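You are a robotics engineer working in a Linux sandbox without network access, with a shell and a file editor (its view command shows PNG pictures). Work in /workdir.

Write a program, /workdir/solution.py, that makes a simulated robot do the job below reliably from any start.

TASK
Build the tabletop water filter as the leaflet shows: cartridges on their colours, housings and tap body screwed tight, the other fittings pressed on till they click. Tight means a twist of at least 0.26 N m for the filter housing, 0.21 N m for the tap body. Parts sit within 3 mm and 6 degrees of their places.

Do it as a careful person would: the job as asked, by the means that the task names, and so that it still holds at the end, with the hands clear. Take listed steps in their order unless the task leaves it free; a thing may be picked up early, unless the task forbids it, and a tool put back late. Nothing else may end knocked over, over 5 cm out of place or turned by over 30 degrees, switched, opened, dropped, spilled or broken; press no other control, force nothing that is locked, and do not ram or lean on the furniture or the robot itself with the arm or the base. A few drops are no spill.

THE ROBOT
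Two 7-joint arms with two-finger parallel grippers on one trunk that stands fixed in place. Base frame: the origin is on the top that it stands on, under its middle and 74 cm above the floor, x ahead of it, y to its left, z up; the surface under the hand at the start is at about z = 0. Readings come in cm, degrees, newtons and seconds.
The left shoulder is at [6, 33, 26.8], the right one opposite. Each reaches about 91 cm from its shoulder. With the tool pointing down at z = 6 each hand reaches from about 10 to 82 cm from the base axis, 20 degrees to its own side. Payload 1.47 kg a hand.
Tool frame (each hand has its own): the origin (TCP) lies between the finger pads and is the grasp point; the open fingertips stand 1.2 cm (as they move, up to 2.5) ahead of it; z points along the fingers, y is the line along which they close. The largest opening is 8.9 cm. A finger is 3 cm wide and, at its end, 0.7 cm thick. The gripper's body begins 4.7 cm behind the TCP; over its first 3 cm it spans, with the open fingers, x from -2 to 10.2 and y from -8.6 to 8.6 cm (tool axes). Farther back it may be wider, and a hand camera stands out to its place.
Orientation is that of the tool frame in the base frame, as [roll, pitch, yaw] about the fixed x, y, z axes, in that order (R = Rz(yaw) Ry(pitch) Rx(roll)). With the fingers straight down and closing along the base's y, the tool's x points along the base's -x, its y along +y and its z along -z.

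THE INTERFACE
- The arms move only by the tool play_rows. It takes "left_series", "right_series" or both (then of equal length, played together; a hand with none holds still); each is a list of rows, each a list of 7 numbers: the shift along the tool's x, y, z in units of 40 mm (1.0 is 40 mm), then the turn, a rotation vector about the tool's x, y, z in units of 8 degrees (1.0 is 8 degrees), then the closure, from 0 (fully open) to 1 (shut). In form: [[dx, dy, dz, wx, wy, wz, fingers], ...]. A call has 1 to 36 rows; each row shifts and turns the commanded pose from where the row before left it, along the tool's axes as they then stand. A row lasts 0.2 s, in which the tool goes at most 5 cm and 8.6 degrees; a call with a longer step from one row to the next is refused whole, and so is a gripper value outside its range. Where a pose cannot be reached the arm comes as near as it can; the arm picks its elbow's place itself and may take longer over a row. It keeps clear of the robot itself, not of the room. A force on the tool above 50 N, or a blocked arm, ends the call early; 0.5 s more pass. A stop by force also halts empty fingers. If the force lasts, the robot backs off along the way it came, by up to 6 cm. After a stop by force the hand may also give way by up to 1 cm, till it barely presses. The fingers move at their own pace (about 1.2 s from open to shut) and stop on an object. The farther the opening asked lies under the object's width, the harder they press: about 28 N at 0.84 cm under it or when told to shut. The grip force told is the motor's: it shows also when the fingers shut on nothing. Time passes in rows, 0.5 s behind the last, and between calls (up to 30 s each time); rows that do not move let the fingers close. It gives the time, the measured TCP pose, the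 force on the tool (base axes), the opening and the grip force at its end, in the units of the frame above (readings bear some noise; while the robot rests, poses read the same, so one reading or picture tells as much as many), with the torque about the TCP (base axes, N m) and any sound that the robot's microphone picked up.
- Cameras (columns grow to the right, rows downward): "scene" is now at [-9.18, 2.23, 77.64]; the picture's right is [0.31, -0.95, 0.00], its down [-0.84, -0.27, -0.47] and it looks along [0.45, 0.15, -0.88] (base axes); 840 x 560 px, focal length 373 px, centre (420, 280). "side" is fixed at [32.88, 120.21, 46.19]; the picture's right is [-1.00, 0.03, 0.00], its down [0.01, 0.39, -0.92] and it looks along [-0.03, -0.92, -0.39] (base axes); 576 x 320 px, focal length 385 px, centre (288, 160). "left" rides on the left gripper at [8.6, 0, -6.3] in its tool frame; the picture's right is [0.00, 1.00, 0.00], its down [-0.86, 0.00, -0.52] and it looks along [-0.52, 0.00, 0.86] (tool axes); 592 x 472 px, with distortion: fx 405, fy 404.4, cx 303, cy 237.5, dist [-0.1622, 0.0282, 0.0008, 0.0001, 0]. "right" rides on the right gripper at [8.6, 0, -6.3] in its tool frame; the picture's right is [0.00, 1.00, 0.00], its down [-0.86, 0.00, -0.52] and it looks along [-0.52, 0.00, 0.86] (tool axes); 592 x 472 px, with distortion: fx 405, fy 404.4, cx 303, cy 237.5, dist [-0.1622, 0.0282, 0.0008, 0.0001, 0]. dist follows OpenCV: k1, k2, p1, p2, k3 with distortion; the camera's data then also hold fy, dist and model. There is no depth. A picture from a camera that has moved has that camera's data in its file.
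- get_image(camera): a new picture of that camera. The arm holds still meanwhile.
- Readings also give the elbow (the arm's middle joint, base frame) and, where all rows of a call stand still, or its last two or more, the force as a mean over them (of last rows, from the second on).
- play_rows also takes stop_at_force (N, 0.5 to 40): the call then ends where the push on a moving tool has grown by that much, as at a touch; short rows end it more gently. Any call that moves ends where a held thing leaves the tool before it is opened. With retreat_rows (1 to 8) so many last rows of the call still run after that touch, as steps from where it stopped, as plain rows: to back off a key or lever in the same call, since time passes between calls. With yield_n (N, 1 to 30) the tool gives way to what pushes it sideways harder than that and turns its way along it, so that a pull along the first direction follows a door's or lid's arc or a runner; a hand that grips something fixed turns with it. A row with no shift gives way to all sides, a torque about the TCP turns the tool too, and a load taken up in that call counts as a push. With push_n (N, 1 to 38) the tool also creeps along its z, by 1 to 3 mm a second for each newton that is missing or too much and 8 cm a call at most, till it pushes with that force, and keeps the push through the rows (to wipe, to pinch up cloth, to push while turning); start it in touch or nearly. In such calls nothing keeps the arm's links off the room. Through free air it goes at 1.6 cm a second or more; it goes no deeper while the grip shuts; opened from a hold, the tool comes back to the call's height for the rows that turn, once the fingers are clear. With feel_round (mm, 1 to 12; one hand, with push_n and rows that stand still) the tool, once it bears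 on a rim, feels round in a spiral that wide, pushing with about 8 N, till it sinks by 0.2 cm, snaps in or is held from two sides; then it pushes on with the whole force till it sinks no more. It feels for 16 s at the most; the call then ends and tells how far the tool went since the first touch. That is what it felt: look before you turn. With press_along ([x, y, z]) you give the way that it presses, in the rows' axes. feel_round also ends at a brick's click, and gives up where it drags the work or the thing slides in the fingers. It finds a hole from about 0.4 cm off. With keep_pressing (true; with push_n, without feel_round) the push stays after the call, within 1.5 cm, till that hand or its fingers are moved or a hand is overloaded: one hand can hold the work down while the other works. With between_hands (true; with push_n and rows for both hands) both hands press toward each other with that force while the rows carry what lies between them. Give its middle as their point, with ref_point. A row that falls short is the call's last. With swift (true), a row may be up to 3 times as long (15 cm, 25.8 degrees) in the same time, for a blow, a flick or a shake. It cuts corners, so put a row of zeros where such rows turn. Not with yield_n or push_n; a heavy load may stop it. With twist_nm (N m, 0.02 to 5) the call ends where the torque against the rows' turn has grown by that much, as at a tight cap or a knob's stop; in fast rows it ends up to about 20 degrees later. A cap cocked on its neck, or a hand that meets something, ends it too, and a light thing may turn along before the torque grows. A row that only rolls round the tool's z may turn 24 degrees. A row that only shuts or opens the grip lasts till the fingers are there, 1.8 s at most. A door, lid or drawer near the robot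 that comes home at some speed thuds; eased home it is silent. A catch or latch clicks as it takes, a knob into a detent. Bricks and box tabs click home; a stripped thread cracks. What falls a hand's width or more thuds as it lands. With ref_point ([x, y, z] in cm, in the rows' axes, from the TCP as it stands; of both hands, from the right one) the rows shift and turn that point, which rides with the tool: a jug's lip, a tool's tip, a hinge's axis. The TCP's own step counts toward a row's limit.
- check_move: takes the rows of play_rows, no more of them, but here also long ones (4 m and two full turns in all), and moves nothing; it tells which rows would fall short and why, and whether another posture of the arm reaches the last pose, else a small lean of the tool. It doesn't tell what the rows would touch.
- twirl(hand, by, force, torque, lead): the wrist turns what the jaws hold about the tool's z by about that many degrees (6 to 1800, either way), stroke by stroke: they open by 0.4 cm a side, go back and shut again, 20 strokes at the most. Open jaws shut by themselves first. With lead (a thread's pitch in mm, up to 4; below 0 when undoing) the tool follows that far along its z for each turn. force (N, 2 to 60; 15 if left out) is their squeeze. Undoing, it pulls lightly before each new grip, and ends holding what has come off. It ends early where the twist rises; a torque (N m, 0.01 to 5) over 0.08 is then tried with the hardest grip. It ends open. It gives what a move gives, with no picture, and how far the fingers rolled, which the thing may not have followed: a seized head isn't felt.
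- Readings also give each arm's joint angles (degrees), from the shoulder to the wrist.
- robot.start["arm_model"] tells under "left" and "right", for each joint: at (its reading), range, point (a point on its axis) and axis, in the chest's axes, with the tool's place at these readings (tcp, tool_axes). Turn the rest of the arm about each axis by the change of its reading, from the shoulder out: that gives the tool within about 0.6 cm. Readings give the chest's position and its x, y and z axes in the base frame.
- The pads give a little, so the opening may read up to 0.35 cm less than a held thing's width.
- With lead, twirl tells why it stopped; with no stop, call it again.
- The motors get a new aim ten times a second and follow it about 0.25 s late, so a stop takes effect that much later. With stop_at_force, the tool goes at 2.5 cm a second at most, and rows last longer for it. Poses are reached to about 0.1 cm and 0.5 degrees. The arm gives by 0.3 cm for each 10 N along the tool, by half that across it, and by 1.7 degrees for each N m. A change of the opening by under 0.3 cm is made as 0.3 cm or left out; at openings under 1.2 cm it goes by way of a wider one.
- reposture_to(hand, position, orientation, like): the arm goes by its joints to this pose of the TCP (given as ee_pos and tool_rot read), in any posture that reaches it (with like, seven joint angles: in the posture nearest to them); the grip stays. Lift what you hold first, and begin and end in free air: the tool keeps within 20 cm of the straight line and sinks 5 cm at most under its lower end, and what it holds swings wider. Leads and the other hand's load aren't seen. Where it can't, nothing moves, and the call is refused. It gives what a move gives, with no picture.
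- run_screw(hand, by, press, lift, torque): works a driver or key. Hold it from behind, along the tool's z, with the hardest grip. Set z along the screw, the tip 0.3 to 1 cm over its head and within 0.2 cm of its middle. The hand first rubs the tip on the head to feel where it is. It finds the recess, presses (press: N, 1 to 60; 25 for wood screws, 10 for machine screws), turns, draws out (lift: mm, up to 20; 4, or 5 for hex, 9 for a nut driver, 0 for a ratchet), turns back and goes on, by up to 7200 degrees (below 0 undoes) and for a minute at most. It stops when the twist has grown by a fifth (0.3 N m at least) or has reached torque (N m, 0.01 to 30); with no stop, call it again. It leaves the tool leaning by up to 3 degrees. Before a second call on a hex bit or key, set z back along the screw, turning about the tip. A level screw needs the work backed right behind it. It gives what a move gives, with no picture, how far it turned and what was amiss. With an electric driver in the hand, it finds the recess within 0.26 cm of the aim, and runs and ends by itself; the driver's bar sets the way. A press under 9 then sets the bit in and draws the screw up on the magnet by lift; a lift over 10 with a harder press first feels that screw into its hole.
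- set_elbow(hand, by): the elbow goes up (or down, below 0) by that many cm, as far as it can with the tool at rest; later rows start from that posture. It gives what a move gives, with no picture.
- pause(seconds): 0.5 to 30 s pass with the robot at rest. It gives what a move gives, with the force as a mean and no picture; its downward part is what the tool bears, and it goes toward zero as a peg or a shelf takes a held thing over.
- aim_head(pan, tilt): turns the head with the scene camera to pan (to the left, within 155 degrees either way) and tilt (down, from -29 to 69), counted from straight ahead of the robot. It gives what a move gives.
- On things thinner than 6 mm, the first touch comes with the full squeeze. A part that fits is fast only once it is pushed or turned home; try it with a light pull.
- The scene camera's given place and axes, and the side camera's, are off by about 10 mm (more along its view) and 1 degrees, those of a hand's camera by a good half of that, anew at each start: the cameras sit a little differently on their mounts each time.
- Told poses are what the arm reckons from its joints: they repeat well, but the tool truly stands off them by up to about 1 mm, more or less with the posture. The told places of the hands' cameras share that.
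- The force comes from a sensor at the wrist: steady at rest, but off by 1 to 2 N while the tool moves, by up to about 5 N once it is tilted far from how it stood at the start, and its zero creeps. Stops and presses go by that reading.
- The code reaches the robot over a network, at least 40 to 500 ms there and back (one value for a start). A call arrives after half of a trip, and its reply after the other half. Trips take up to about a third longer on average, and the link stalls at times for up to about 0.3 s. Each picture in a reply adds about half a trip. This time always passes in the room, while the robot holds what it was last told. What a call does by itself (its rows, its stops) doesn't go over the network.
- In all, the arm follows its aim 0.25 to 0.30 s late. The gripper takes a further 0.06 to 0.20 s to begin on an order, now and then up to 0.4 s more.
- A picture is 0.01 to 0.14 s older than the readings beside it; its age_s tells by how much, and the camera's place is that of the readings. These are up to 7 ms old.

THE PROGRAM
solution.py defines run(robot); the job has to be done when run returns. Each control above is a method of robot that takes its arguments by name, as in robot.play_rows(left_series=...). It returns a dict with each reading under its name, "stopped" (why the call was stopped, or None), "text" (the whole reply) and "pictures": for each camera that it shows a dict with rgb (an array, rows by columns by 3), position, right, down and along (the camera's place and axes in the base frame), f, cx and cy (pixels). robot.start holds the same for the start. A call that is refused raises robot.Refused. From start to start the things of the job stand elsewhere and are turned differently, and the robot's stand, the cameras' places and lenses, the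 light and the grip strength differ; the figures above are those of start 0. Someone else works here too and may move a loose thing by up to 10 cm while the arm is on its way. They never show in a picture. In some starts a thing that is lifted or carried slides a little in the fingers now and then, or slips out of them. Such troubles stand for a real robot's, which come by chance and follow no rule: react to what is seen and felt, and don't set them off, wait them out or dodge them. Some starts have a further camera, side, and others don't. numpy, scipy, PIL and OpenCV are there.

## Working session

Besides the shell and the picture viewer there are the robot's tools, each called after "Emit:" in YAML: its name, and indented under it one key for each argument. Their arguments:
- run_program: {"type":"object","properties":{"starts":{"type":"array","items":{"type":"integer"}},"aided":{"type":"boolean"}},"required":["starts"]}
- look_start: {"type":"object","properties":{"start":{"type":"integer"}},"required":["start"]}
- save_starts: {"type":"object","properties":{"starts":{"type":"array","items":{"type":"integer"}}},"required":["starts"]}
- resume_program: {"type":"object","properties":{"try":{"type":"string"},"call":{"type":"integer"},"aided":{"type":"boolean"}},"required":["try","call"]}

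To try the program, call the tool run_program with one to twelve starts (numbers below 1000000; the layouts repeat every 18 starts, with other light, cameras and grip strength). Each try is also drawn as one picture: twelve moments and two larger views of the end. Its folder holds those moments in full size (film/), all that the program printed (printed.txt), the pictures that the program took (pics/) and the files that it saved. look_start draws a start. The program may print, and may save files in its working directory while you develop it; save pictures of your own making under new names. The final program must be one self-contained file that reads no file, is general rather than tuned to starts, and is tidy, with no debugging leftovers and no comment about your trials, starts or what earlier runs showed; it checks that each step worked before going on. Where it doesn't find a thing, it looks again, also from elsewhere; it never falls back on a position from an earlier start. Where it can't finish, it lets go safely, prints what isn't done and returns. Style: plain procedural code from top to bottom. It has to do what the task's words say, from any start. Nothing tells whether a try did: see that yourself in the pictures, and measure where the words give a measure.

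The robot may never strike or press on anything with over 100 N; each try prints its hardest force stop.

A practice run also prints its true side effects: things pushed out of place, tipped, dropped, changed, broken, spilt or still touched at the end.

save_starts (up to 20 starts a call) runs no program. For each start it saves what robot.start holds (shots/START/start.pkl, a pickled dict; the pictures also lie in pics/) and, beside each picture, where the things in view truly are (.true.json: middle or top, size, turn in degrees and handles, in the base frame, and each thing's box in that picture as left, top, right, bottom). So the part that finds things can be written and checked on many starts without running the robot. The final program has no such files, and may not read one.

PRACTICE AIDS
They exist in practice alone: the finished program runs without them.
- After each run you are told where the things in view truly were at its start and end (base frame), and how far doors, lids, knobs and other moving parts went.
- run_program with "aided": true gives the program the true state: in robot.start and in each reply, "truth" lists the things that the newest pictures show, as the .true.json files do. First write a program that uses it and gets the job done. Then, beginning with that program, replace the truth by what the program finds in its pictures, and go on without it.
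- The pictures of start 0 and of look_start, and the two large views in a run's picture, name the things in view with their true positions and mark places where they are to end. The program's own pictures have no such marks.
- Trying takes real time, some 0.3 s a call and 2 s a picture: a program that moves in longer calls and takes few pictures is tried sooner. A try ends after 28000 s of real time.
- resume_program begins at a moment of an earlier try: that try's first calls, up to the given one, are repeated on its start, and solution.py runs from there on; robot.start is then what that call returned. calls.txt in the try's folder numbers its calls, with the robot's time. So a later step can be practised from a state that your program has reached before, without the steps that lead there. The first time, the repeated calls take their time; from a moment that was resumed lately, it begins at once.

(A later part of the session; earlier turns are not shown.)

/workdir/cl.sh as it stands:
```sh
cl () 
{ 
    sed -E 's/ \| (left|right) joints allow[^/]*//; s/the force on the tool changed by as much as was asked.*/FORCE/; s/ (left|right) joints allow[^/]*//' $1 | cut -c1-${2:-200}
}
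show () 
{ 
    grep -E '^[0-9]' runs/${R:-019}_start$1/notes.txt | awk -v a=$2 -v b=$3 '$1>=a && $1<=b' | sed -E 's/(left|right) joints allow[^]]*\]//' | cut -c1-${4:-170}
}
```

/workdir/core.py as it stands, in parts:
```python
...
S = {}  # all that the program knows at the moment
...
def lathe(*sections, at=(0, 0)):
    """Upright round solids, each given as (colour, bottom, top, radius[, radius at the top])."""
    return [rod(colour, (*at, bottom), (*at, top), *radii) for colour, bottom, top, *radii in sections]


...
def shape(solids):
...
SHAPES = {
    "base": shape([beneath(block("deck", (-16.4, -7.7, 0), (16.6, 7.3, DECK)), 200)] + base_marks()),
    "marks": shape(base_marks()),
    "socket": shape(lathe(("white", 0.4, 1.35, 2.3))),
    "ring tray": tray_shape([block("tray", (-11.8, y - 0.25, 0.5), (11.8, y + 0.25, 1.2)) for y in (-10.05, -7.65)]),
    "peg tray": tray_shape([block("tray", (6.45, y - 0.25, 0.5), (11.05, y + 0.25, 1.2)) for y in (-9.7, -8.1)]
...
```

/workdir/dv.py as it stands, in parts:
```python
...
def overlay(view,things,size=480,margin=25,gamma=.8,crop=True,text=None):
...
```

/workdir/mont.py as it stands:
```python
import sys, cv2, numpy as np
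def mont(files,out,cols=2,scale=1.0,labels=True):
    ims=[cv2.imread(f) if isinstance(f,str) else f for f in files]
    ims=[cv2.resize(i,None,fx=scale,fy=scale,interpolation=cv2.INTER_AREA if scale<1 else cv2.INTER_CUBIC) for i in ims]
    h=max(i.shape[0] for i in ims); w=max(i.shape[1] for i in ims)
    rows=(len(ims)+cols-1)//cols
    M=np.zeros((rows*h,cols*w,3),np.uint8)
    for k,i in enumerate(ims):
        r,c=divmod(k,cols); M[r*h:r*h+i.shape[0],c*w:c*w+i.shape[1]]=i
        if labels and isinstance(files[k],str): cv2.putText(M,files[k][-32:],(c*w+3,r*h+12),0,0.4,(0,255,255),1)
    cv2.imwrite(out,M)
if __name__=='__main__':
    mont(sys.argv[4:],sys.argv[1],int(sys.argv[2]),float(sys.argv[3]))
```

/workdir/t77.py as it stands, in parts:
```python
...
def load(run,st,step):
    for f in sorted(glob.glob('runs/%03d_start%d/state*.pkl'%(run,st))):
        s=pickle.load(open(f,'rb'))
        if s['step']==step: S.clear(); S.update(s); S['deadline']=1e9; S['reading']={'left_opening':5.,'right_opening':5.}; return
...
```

```bash
cd /workdir; cat > t89.py <<'E'
import pickle,numpy as np
A=pickle.load(open('w/hyp_old.pkl','rb'))
def f(r): return '%.2f L%4d (%5.2f %5.2f %5.1f)'%(r[0],r[1],r[2][0],r[2][2],r[2][4])
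def wins(e,o): return o[0]>(2 if o[3]>.3 and e['kind']!='ring' else 1.15)*e['firm'][0]+.02
def ev(r): return (r[0]-.15)*r[1]
for e in A:
    if wins(e,e['other']) or wins(e,e['other2']):
        print((e['run'],e['st'],e['n']),e['kind'][:12].ljust(12),'%2.0f'%e['lean'],'F' if e['final'] else ' ',f(e['firm']),'|',f(e['other']),'%d%d'%(wins(e,e['other']),ev(e['other'])>ev(e['firm'])),'|',f(e['other2']) if abs(e['other2'][2]-e['other'][2]).max()>.5 else '',wins(e,e['other2'])*1)
E
python3 t89.py; cat w/r1.txt | cut -c1-80 | tail -4
```

```text
(17, 51, 186) green cartri 70   0.28 L 854 (-0.04 -0.02   0.0) | 0.52 L 864 (-0.09 -0.45  -4.4) 11 |  1
(17, 51, 592) flow knob    30 F 0.47 L 147 ( 0.02 -0.01  -0.0) | 0.61 L 144 ( 0.03  0.08  -3.6) 11 |  1
(17, 60, 353) mineral cart 60   0.29 L 300 ( 0.00 -0.04  -0.5) | 0.36 L 261 (-0.12  0.38   3.3) 11 |  1
(17, 60, 355) mineral cart 57   0.36 L 263 ( 0.00  0.00   0.0) | 0.44 L 178 ( 0.07  0.02   2.7) 10 |  1
(17, 85, 489) flow knob    30 F 0.52 L 122 (-0.02 -0.01   0.0) | 0.69 L 114 (-0.05  0.11  -3.2) 11 | 0.73 L 117 (-0.11  0.30  -8.4) 1
(19, 108, 283) mineral cart 60   0.41 L 285 (-0.06  0.01   0.0) | 0.55 L 212 (-0.11  0.25   2.9) 11 | 0.46 L 257 (-0.22  0.37   1.9) 0
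(19, 108, 497) orange elbow 45   0.41 L 179 ( 0.02  0.06   0.2) | 0.61 L 178 (-0.21  0.33   0.4) 11 |  1
(19, 109, 396) flow knob    30 F 0.46 L 130 (-0.03  0.00  -0.1) | 0.52 L 112 (-0.13  0.23  -8.3) 01 | 0.57 L 127 (-0.02  0.07  -3.9) 1
(19, 109, 465) red elbow     0 F 0.35 L 183 (-0.05 -0.00   0.1) | 0.44 L 156 (-0.03 -0.02  -0.2) 11 |  1
(19, 109, 496) gauge         0 F 0.50 L 298 ( 0.26  0.11   1.5) | 0.69 L 309 ( 0.18  0.11   4.8) 11 |  1
(19, 110, 436) flow knob    30 F 0.26 L 142 ( 0.01 -0.01   0.1) | 0.39 L 139 (-0.56  0.61 -16.1) 11 | 0.48 L 139 (-0.77  0.79 -14.8) 1
(19, 111, 471) flow knob    30 F 0.42 L 128 ( 0.01 -0.01   0.1) | 0.52 L 128 (-0.08  0.12  -3.7) 11 |  1
(19, 112, 53) ring         15 F 0.51 L 375 (-0.22 -0.07  -5.2) | 0.70 L 371 (-0.46 -0.34  -3.5) 11 |  1
(19, 112, 459) flow knob    30 F 0.26 L 127 ( 0.06  0.02   0.0) | 0.67 L 124 (-0.67  0.85 -12.4) 11 |  1
(19, 113, 326) mineral cart 60   0.34 L 362 ( 0.01  0.05   0.2) | 0.48 L 234 ( 0.35  0.61  10.6) 11 | 0.46 L 273 ( 0.08  0.36   4.2) 1
(19, 113, 623) orange elbow 36   0.46 L 228 ( 0.25  0.11   0.3) | 0.55 L 223 ( 0.04  0.36   1.3) 11 |  0
(19, 115, 619) flow knob    30 F 0.49 L 144 ( 0.05  0.04  -0.1) | 0.63 L 141 ( 0.05  0.14  -3.4) 11 |  1
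(22, 198, 342) mineral cart 60   0.46 L 251 ( 0.00  0.02  -0.1) | 0.69 L 170 ( 0.32  1.14  22.3) 11 | 0.50 L 273 (-0.20  0.28  -0.6) 0
(22, 198, 369) mineral cart 70   0.35 L 367 (-0.02  0.03   0.2) | 0.46 L 201 ( 0.16  0.57  16.3) 10 | 0.36 L 365 (-0.03  0.04   0.2) 0
(22, 203, 55) ring         30 F 0.42 L 417 (-0.17 -0.06  -2.5) | 0.64 L 406 (-0.41 -0.17   0.3) 11 |  1
(22, 203, 103) ring         15 F 0.46 L 433 ( 0.16 -0.09   1.6) | 0.83 L 430 ( 0.34  0.05   5.6) 11 |  1
(22, 203, 467) flow knob    30 F 0.48 L 118 ( 0.10  0.01   0.3) | 0.55 L 115 (-0.44  0.74 -10.0) 01 | 0.66 L 119 (-0.58  0.95 -15.2) 1
(22, 203, 499) orange elbow 60   0.34 L 122 (-0.01  0.02   0.0) | 0.50 L 111 (-0.25  0.31   9.7) 11 |  1
(22, 203, 549) red elbow     0 F 0.43 L 139 (-0.14  0.03  -0.2) | 0.68 L 120 (-0.11  0.02  -1.3) 11 |  1
(22, 204, 51) ring         30 F 0.07 L 458 (-0.06 -0.02  -1.3) | 0.42 L 422 (-0.20 -0.13  -7.5) 11 |  1
(22, 204, 490) flow knob    30 F 0.21 L 142 ( 0.03 -0.04   0.2) | 0.64 L 138 (-0.54  0.82 -12.3) 11 |  1
(22, 204, 510) flow knob    30 F 0.47 L 146 (-0.19  0.08  -0.6) | 0.45 L 137 (-0.20  0.28 -10.9) 00 |  1
(22, 205, 78) ring         15 F 0.57 L 398 (-0.26 -0.08  -0.6) | 0.68 L 402 (-0.19 -0.33  -0.0) 11 |  1
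(22, 205, 445) flow knob    30 F 0.32 L 130 ( 0.11  0.03   0.0) | 0.60 L 114 (-0.22  0.60  -4.0) 11 | 0.67 L 124 (-0.35  0.75  -6.2) 1
(22, 205, 567) red elbow     0 F 0.33 L 125 (-0.02  0.01  -0.0) | 0.47 L 120 (-0.13  0.11  -1.4) 11 | 0.34 L 179 (-0.40  0.24  18.8) 0
(22, 206, 468) flow knob    30 F 0.29 L 130 ( 0.00 -0.02   0.1) | 0.52 L 129 (-0.35  0.52  -4.3) 11 |  1
(22, 206, 470) flow knob    34 F 0.50 L 130 ( 0.01 -0.01   0.2) | 0.62 L 125 (-0.13  0.32  -6.0) 11 |  1
(22, 206, 605) spout         0 F 0.58 L 151 (-0.01 -0.01  -0.2) | 0.68 L 147 (-0.15  0.59  -1.9) 11 |  1
(22, 207, 78) ring         30 F 0.10 L 347 (-0.16 -0.01  -1.6) | 0.43 L 299 (-0.58  0.42 -14.7) 11 |  1
(22, 207, 80) ring         45 F 0.57 L 290 (-0.20  0.00   0.6) | 0.59 L 290 (-0.32  0.92  -8.8) 01 | 0.69 L 288 (-0.23 -0.61  13.3) 1
(22, 207, 531) flow knob    30 F 0.51 L 122 (-0.02  0.01  -0.2) | 0.67 L 120 (-0.04  0.08  -3.4) 11 | 0.81 L 109 (-0.13  0.19  -5.7) 1
(22, 208, 645) flow knob    30 F 0.35 L 142 ( 0.10  0.02   0.2) | 0.52 L 141 ( 0.02  0.14  -3.7) 11 |  1
(22, 208, 725) red elbow     0 F 0.32 L 144 (-0.02  0.02   0.1) | 0.68 L 125 (-0.04  0.05  -1.0) 11 |  1
(22, 209, 467) flow knob    30 F 0.44 L 128 (-0.02 -0.00  -0.1) | 0.62 L 114 (-0.12  0.21  -7.6) 11 |  1
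(22, 211, 310) mineral cart 70   0.39 L 339 (-0.03 -0.01  -0.1) | 0.54 L 180 ( 0.42  0.53  21.0) 10 | 0.39 L 339 (-0.03 -0.01  -0.1) 0
(22, 211, 336) mineral cart 70   0.44 L 322 ( 0.00  0.00   0.1) | 0.56 L 182 ( 0.33  0.44  15.8) 10 | 0.44 L 321 ( 0.00 -0.00   0.1) 0
(22, 211, 474) flow knob    30 F 0.41 L 123 (-0.05 -0.01  -0.0) | 0.63 L 116 (-0.25  0.45 -13.2) 11 |  1
(22, 211, 481) flow knob    44   0.34 L 116 ( 0.01 -0.01   0.0) | 0.66 L 122 (-0.11 -0.45  15.6) 11 |  1
(22, 211, 494) flow knob    30 F 0.25 L 119 (-0.00 -0.00   0.0) | 0.57 L 105 (-0.56  0.71 -11.4) 11 | 0.65 L 117 (-0.75  0.87 -15.3) 1
(22, 213, 54) ring         30 F 0.08 L 426 (-0.13  0.00   0.6) | 0.74 L 391 (-0.33 -0.16   2.2) 11 |  1
(22, 213, 466) flow knob    30 F 0.40 L 138 ( 0.05  0.01   0.1) | 0.55 L 133 (-0.06  0.16  -4.0) 11 |  1
(22, 214, 490) flow knob    30 F 0.39 L 130 (-0.01 -0.03   0.1) | 0.55 L 121 (-0.41  0.70 -10.6) 11 |  1
(22, 214, 544) orange elbow 15 F 0.52 L 135 (-0.01 -0.02   0.1) | 0.62 L 123 ( 0.34  0.14  19.5) 11 |  1
(22, 214, 578) orange elbow 34   0.58 L 133 (-0.10  0.08  -0.2) | 0.68 L 133 (-0.46  0.40  15.6) 01 | 0.69 L 132 (-0.29  0.26  -1.0) 1
(22, 215, 67) ring         15 F 0.61 L 338 (-0.35 -0.06  -6.1) | 0.73 L 332 (-0.44 -0.17  -7.1) 11 |  1
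(22, 215, 470) flow knob    30 F 0.46 L 127 (-0.01 -0.01  -0.0) | 0.59 L 118 (-0.11  0.19  -7.5) 11 | 0.74 L 125 (-0.18  0.35 -15.9) 1
19 115 28 [(4, '133 rows'), (9, "Trouble('no fingertip gets at the tap wa"), (13
19 117 35 [] 85
19 120 29 [] 41
19 122 30 [] 43
```

```bash
cd /workdir; cat > t90.py <<'E'
from dv import *
import sys,glob
A={(e['run'],e['st'],e['n']):e for e in pickle.load(open('w/hyp_%s.pkl'%sys.argv[1],'rb'))}
ims=[]
for key in sys.argv[2:]:
    k=tuple(map(int,key.split('/'))); e=[e for e in pickle.load(open('w/held/%d_%d.pkl'%k[:2],'rb')) if e['n']==k[2]][0]
    S[e['way']['hand']]=e['arm']; form=SHAPES[e['kind']]
    a=A[k]; ims+=[overlay(e['view'],[(form,a['firm'][4])],320,30,text=key),overlay(e['view'],[(form,a['other'][4])],320,30,text='%.0f'%a['other'][2][4])]
mont(ims,'v/a.jpg',6,1)
E
python3 t90.py old 22/211/474 22/211/494 22/204/490 22/214/490 19/112/459 19/110/436 22/215/470 22/205/445 22/206/468
```

```text
(no output)
```

View /workdir/v/a.jpg

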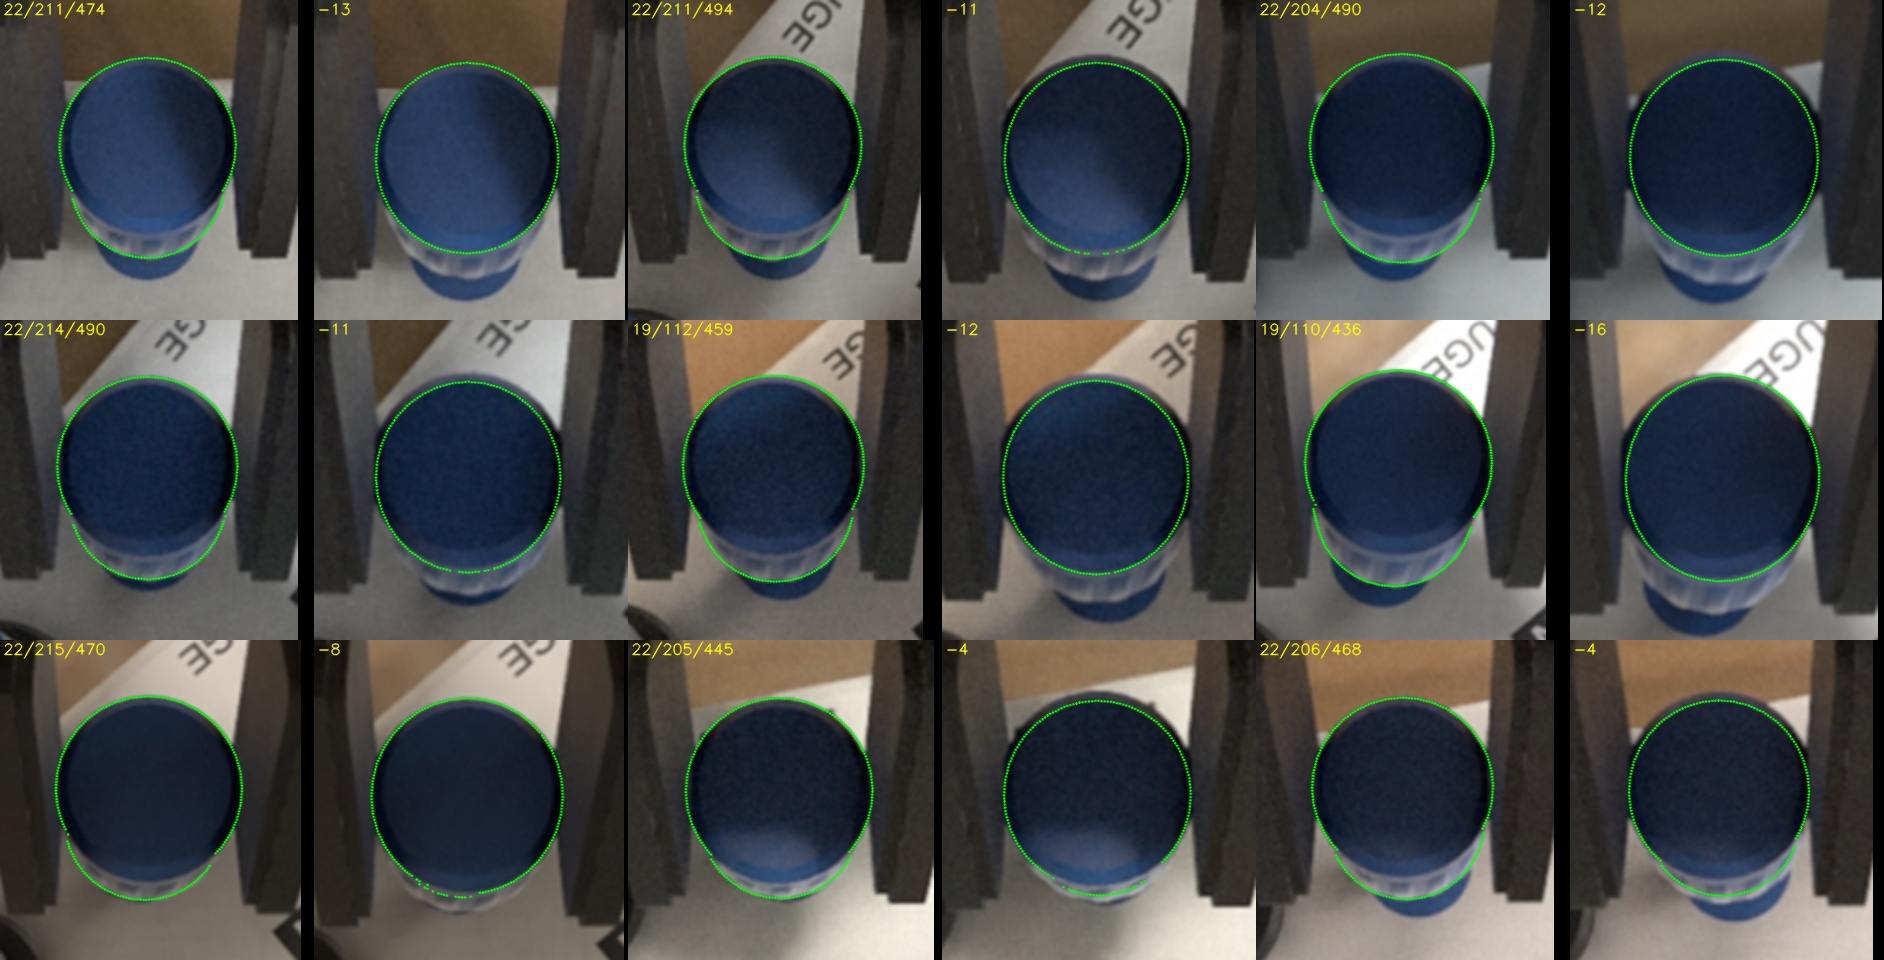

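```bash
cd /workdir; python3 - <<'E'
s=open('t87.py').read()
s=s.replace("out=[]\n","""if sys.argv[1]=='ka': SHAPES['flow knob']=shape(lathe(("hole", -0.01, 0, 0.52), ("ribs", 0, 1.95, 1.4), ("blue", 1.95, 2.24, 1.4, 1.12)))
if sys.argv[1]=='kb': SHAPES['flow knob']=shape(lathe(("hole", -0.01, 0, 0.52), ("ribs", 0, 1.95, 1.4), ("blue", 1.95, 2.24, 1.4, 1.12),("face",2.24,2.25,1.12)))
out=[]
""",1)
open('t87.py','w').write(s)
E
export OMP_NUM_THREADS=1 OPENBLAS_NUM_THREADS=1; python3 t87.py ka flow & python3 t87.py kb flow; wait; cat > t88.py <<'E'
import pickle,numpy as np,sys
D=[{(e['run'],e['st'],e['n']):e for e in pickle.load(open('w/hyp_%s.pkl'%n,'rb'))} for n in sys.argv[1:]]
def f(r): return '%.2f (%5.2f %5.2f %5.1f)'%(r[0],r[2][0],r[2][2],r[2][4])
def wins(e,o): return o[0]>(2 if o[3]>.3 and e['kind']!='ring' else 1.15)*e['firm'][0]+.02
for k in D[1]:
    if k in D[0] and (D[0][k]['lean']>20 or any(wins(d[k],d[k]['other']) for d in D)): print(k,'%2.0f'%D[0][k]['lean'],' || '.join('%.2f %s %s'%(d[k]['firm'][0],f(d[k]['other']),'W' if wins(d[k],d[k]['other']) else ' ') for d in D))
E
python3 t88.py old ka kb
```

```text
39
39
(17, 51, 592) 30 0.47 0.61 ( 0.03  0.08  -3.6) W || 0.75 0.73 ( 0.01  0.09  -3.2)   || 0.51 0.52 ( 0.09 -0.09   0.3)  
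(17, 85, 489) 30 0.52 0.69 (-0.05  0.11  -3.2) W || 0.76 0.76 (-0.03 -0.01   0.5)   || 0.48 0.49 ( 0.01 -0.07   0.7)  
(19, 108, 478) 30 0.45 0.53 (-0.06  0.10  -3.8)   || 0.72 0.59 (-0.26  0.31  -9.1)   || 0.50 0.52 ( 0.08 -0.08   0.5)  
(19, 109, 396) 30 0.46 0.52 (-0.13  0.23  -8.3)   || 0.64 0.63 (-0.01 -0.01   0.3)   || 0.39 0.40 ( 0.06 -0.06  -0.2)  
(19, 110, 436) 30 0.26 0.39 (-0.56  0.61 -16.1) W || 0.61 0.62 (-0.28  0.26   1.0)   || 0.43 0.43 ( 0.03 -0.05   0.7)  
(19, 110, 438) 46 0.51 0.55 (-0.07  0.03   3.1)   || 0.51 0.58 ( 0.01  0.44 -16.3)   || 0.38 0.41 (-0.16  0.06   3.8)  
(19, 111, 471) 30 0.42 0.52 (-0.08  0.12  -3.7) W || 0.76 0.73 (-0.27  0.34 -10.1)   || 0.57 0.57 ( 0.07 -0.08   0.6)  
(19, 112, 459) 30 0.26 0.67 (-0.67  0.85 -12.4) W || 0.63 0.69 (-0.28  0.38   0.8)   || 0.49 0.49 ( 0.07 -0.02   0.7)  
(19, 112, 461) 43 0.64 0.59 ( 0.11 -0.08   0.4)   || 0.64 0.64 ( 0.21  0.32 -14.6)   || 0.39 0.38 (-0.00  0.16  -4.6)  
(19, 115, 619) 30 0.49 0.63 ( 0.05  0.14  -3.4) W || 0.77 0.71 (-0.01  0.17  -3.2)   || 0.54 0.53 ( 0.11 -0.02   0.3)  
(22, 198, 529) 30 0.48 0.52 (-0.04  0.08  -3.4)   || 0.76 0.77 ( 0.07 -0.06   0.5)   || 0.55 0.57 ( 0.11 -0.11   0.8)  
(22, 203, 467) 30 0.48 0.55 (-0.44  0.74 -10.0)   || 0.64 0.72 (-0.37  0.40   0.4)   || 0.46 0.51 ( 0.40 -0.06 -20.9)  
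(22, 204, 490) 30 0.21 0.64 (-0.54  0.82 -12.3) W || 0.58 0.68 (-0.26  0.27   1.2)   || 0.45 0.47 ( 0.10 -0.13   1.0)  
(22, 204, 498) 42 0.23 0.38 ( 0.50 -0.55   1.4)   || 0.23 0.33 ( 0.44 -0.53   1.8)   || 0.14 0.27 ( 0.53 -0.50  -0.2)  
(22, 204, 510) 30 0.47 0.45 (-0.20  0.28 -10.9)   || 0.66 0.67 ( 0.05 -0.07   0.7)   || 0.48 0.50 ( 0.08 -0.12   0.9)  
(22, 205, 445) 30 0.32 0.60 (-0.22  0.60  -4.0) W || 0.60 0.70 (-0.27  0.53   0.1)   || 0.45 0.47 ( 0.15 -0.06   0.4)  
(22, 205, 447) 34 0.61 0.62 (-0.03  0.01   0.6)   || 0.64 0.67 (-0.10 -0.06   4.1)   || 0.41 0.45 ( 0.02  0.44 -13.7)  
(22, 206, 468) 30 0.29 0.52 (-0.35  0.52  -4.3) W || 0.66 0.72 (-0.35  0.38   0.7)   || 0.46 0.49 ( 0.06 -0.11   0.7)  
(22, 206, 470) 34 0.50 0.62 (-0.13  0.32  -6.0) W || 0.60 0.63 (-0.15  0.32  -5.6)   || 0.37 0.38 (-0.13  0.40  -8.0)  
(22, 206, 472) 40 0.61 0.61 (-0.03 -0.00   0.7)   || 0.62 0.62 ( 0.47  0.40 -18.9)   || 0.38 0.40 ( 0.46  0.40 -18.7)  
(22, 207, 531) 30 0.51 0.67 (-0.04  0.08  -3.4) W || 0.74 0.77 (-0.08  0.10  -2.9)   || 0.52 0.52 ( 0.04 -0.08   0.8)  
(22, 208, 645) 30 0.35 0.52 ( 0.02  0.14  -3.7) W || 0.67 0.62 (-0.14  0.31  -8.2)   || 0.45 0.47 ( 0.13 -0.03   1.0)  
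(22, 209, 467) 30 0.44 0.62 (-0.12  0.21  -7.6) W || 0.72 0.77 (-0.16  0.23  -7.2)   || 0.50 0.51 ( 0.03 -0.08   0.8)  
(22, 209, 469) 38 0.70 0.68 (-0.01 -0.01   0.4)   || 0.71 0.69 (-0.03 -0.01   0.8)   || 0.39 0.47 ( 0.10 -0.24   5.8) W
(22, 211, 474) 30 0.41 0.63 (-0.25  0.45 -13.2) W || 0.71 0.71 (-0.02 -0.02  -0.1)   || 0.48 0.49 ( 0.02 -0.08   0.2)  
(22, 211, 481) 44 0.34 0.66 (-0.11 -0.45  15.6) W || 0.34 0.40 (-0.46  1.01   2.2)   || 0.29 0.41 ( 0.42 -0.63   9.9)  
(22, 211, 483) 28 0.70 0.70 ( 0.15 -0.04  -2.0)   || 0.57 0.60 ( 0.20 -0.06  -2.7)   || 0.35 0.42 ( 0.49 -0.17  -5.7)  
(22, 211, 494) 30 0.25 0.57 (-0.56  0.71 -11.4) W || 0.64 0.72 (-0.31  0.36   0.6)   || 0.48 0.49 ( 0.09 -0.09   0.4)  
(22, 211, 496) 41 0.53 0.48 ( 0.11  0.37 -17.2)   || 0.52 0.57 ( 0.13  0.34 -17.2)   || 0.31 0.37 ( 0.14  0.34 -17.3)  
(22, 213, 466) 30 0.40 0.55 (-0.06  0.16  -4.0) W || 0.71 0.69 (-0.23  0.35  -8.8)   || 0.50 0.50 ( 0.06 -0.03   1.0)  
(22, 214, 490) 30 0.39 0.55 (-0.41  0.70 -10.6) W || 0.67 0.67 (-0.55  0.81 -11.0)   || 0.49 0.52 ( 0.09 -0.14   0.6)  
(22, 214, 492) 41 0.65 0.59 (-0.04  0.01   0.3)   || 0.63 0.63 ( 0.16  0.44 -14.8)   || 0.44 0.44 ( 0.01  0.43 -11.5)  
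(22, 215, 470) 30 0.46 0.59 (-0.11  0.19  -7.5) W || 0.71 0.71 (-0.08  0.11  -3.7)   || 0.48 0.50 ( 0.05 -0.10   0.7)  
(22, 215, 472) 37 0.69 0.53 ( 0.06 -0.14   3.9)   || 0.71 0.71 (-0.03  0.05  -1.6)   || 0.38 0.49 ( 0.15 -0.32   8.4)  
```

```bash
cd /workdir; python3 t90.py old 22/214/544 22/214/578 22/203/499 19/108/497 19/113/623 22/205/567 22/208/725 17/51/186 19/109/496 22/206/605 22/207/78 22/204/51; . ./cl.sh; R=022 show 214 535 600 150
```

```text
535 1044 PLAN orange elbow right True 15.0 15.0 1.80 0.80 [36.3 -31.2 0.51]
537 1049 see orange elbow 0.78 [0.05 -0.06 0 -0.02 0.03 -2.11] 1
538 1052 down orange elbow 0.08 [-0.01 -0.02 -0.08 0.33 0.02 -0.24] None
539 1054 grip orange elbow 1.79 27.5
544 1060 held orange elbow 0.52 [-0.01 0 -0.02 0.01 0.08 -0.18] | 0.62 [0.34 -0.01 0.14 0.18 19.5 0.04]
544 1060 base base 0.76 76 [-0.03 -0.01 0.02 0 0 -0.09]
544 1060 TROUBLE the orange elbow has slid in the fingers 
548 1067 held orange elbow 0.34 [0 0.01 0 -0.01 -0.02 0.03] | 0.34 [-0.05 0.01 0.31 -0.14 -6.43 0.48]
549 1070 set orange elbow -0.24
551 1072 PLAN orange elbow left True 0 0.02 1.80 0.80 [19.0 1.71 0.01]
562 1094 see orange elbow 0.11 [0.20 -0.65 0 0 0 -1.53] 1
562 1094 LOST it is not where it was 
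566 1100 finds orange elbow [[0.48 [17.8 -2.32 1.55] -0.03]]
566 1100 PLAN orange elbow left False 12.3 14.0 3.40 0.80 [18.6 -0.75 1.76]
569 1110 see orange elbow 0.62 [-0.35 0.34 -0.05 0.75 -0.74 25.0] 1
569 1110 MOVED orange elbow
569 1110 PLAN orange elbow left False 17.3 34.0 3.40 0.80 [18.7 -0.73 2.24]
571 1113 see orange elbow 0.71 [-0.02 -0.01 -0.01 -0.09 0.18 -0.02] 1
572 1116 down orange elbow 0 [0.02 0.05 0 0.05 0.07 -0.02] None
573 1117 grip orange elbow 3.38 27.9
578 1124 held orange elbow 0.58 [-0.10 -0.02 0.08 -0.04 -0.17 -0.03] | 0.68 [-0.46 0.01 0.40 -0.19 15.6 0.70]
579 1127 set orange elbow 0.95
579 1127 TROUBLE the spot for the orange elbow is not free  / stopped in row 6 (left hand): the force on the tool changed by as much as was asked; the
583 1131 held orange elbow 0.63 [-0.06 0 0.06 -0.04 -0.11 0.29] | 0.68 [-0.17 0.02 0.17 -0.15 -0.55 0.55]
584 1133 set orange elbow 0.94
586 1135 PLAN orange elbow left False 29.9 60.0 2.80 0.80 [34.7 32.4 1.40]
588 1141 see orange elbow 0.68 [0 0.44 -0.38 -7.27 0.88 0.55] 1
589 1144 down orange elbow -0.10 [0.07 -0.09 0.09 -0.21 -0.13 -0.13] None
590 1145 grip orange elbow 2.81 27.8
592 1152 held orange elbow 0.65 [-0.01 -0.01 0 0.12 -0.08 -0.56] | 0.66 [-0.04 0 0.04 0.27 -0.28 -0.50]
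593 1155 set orange elbow -0.05
595 1158 PLAN orange elbow right True 0 0.02 1.80 0.80 [48.4 13.8 0.01]
```

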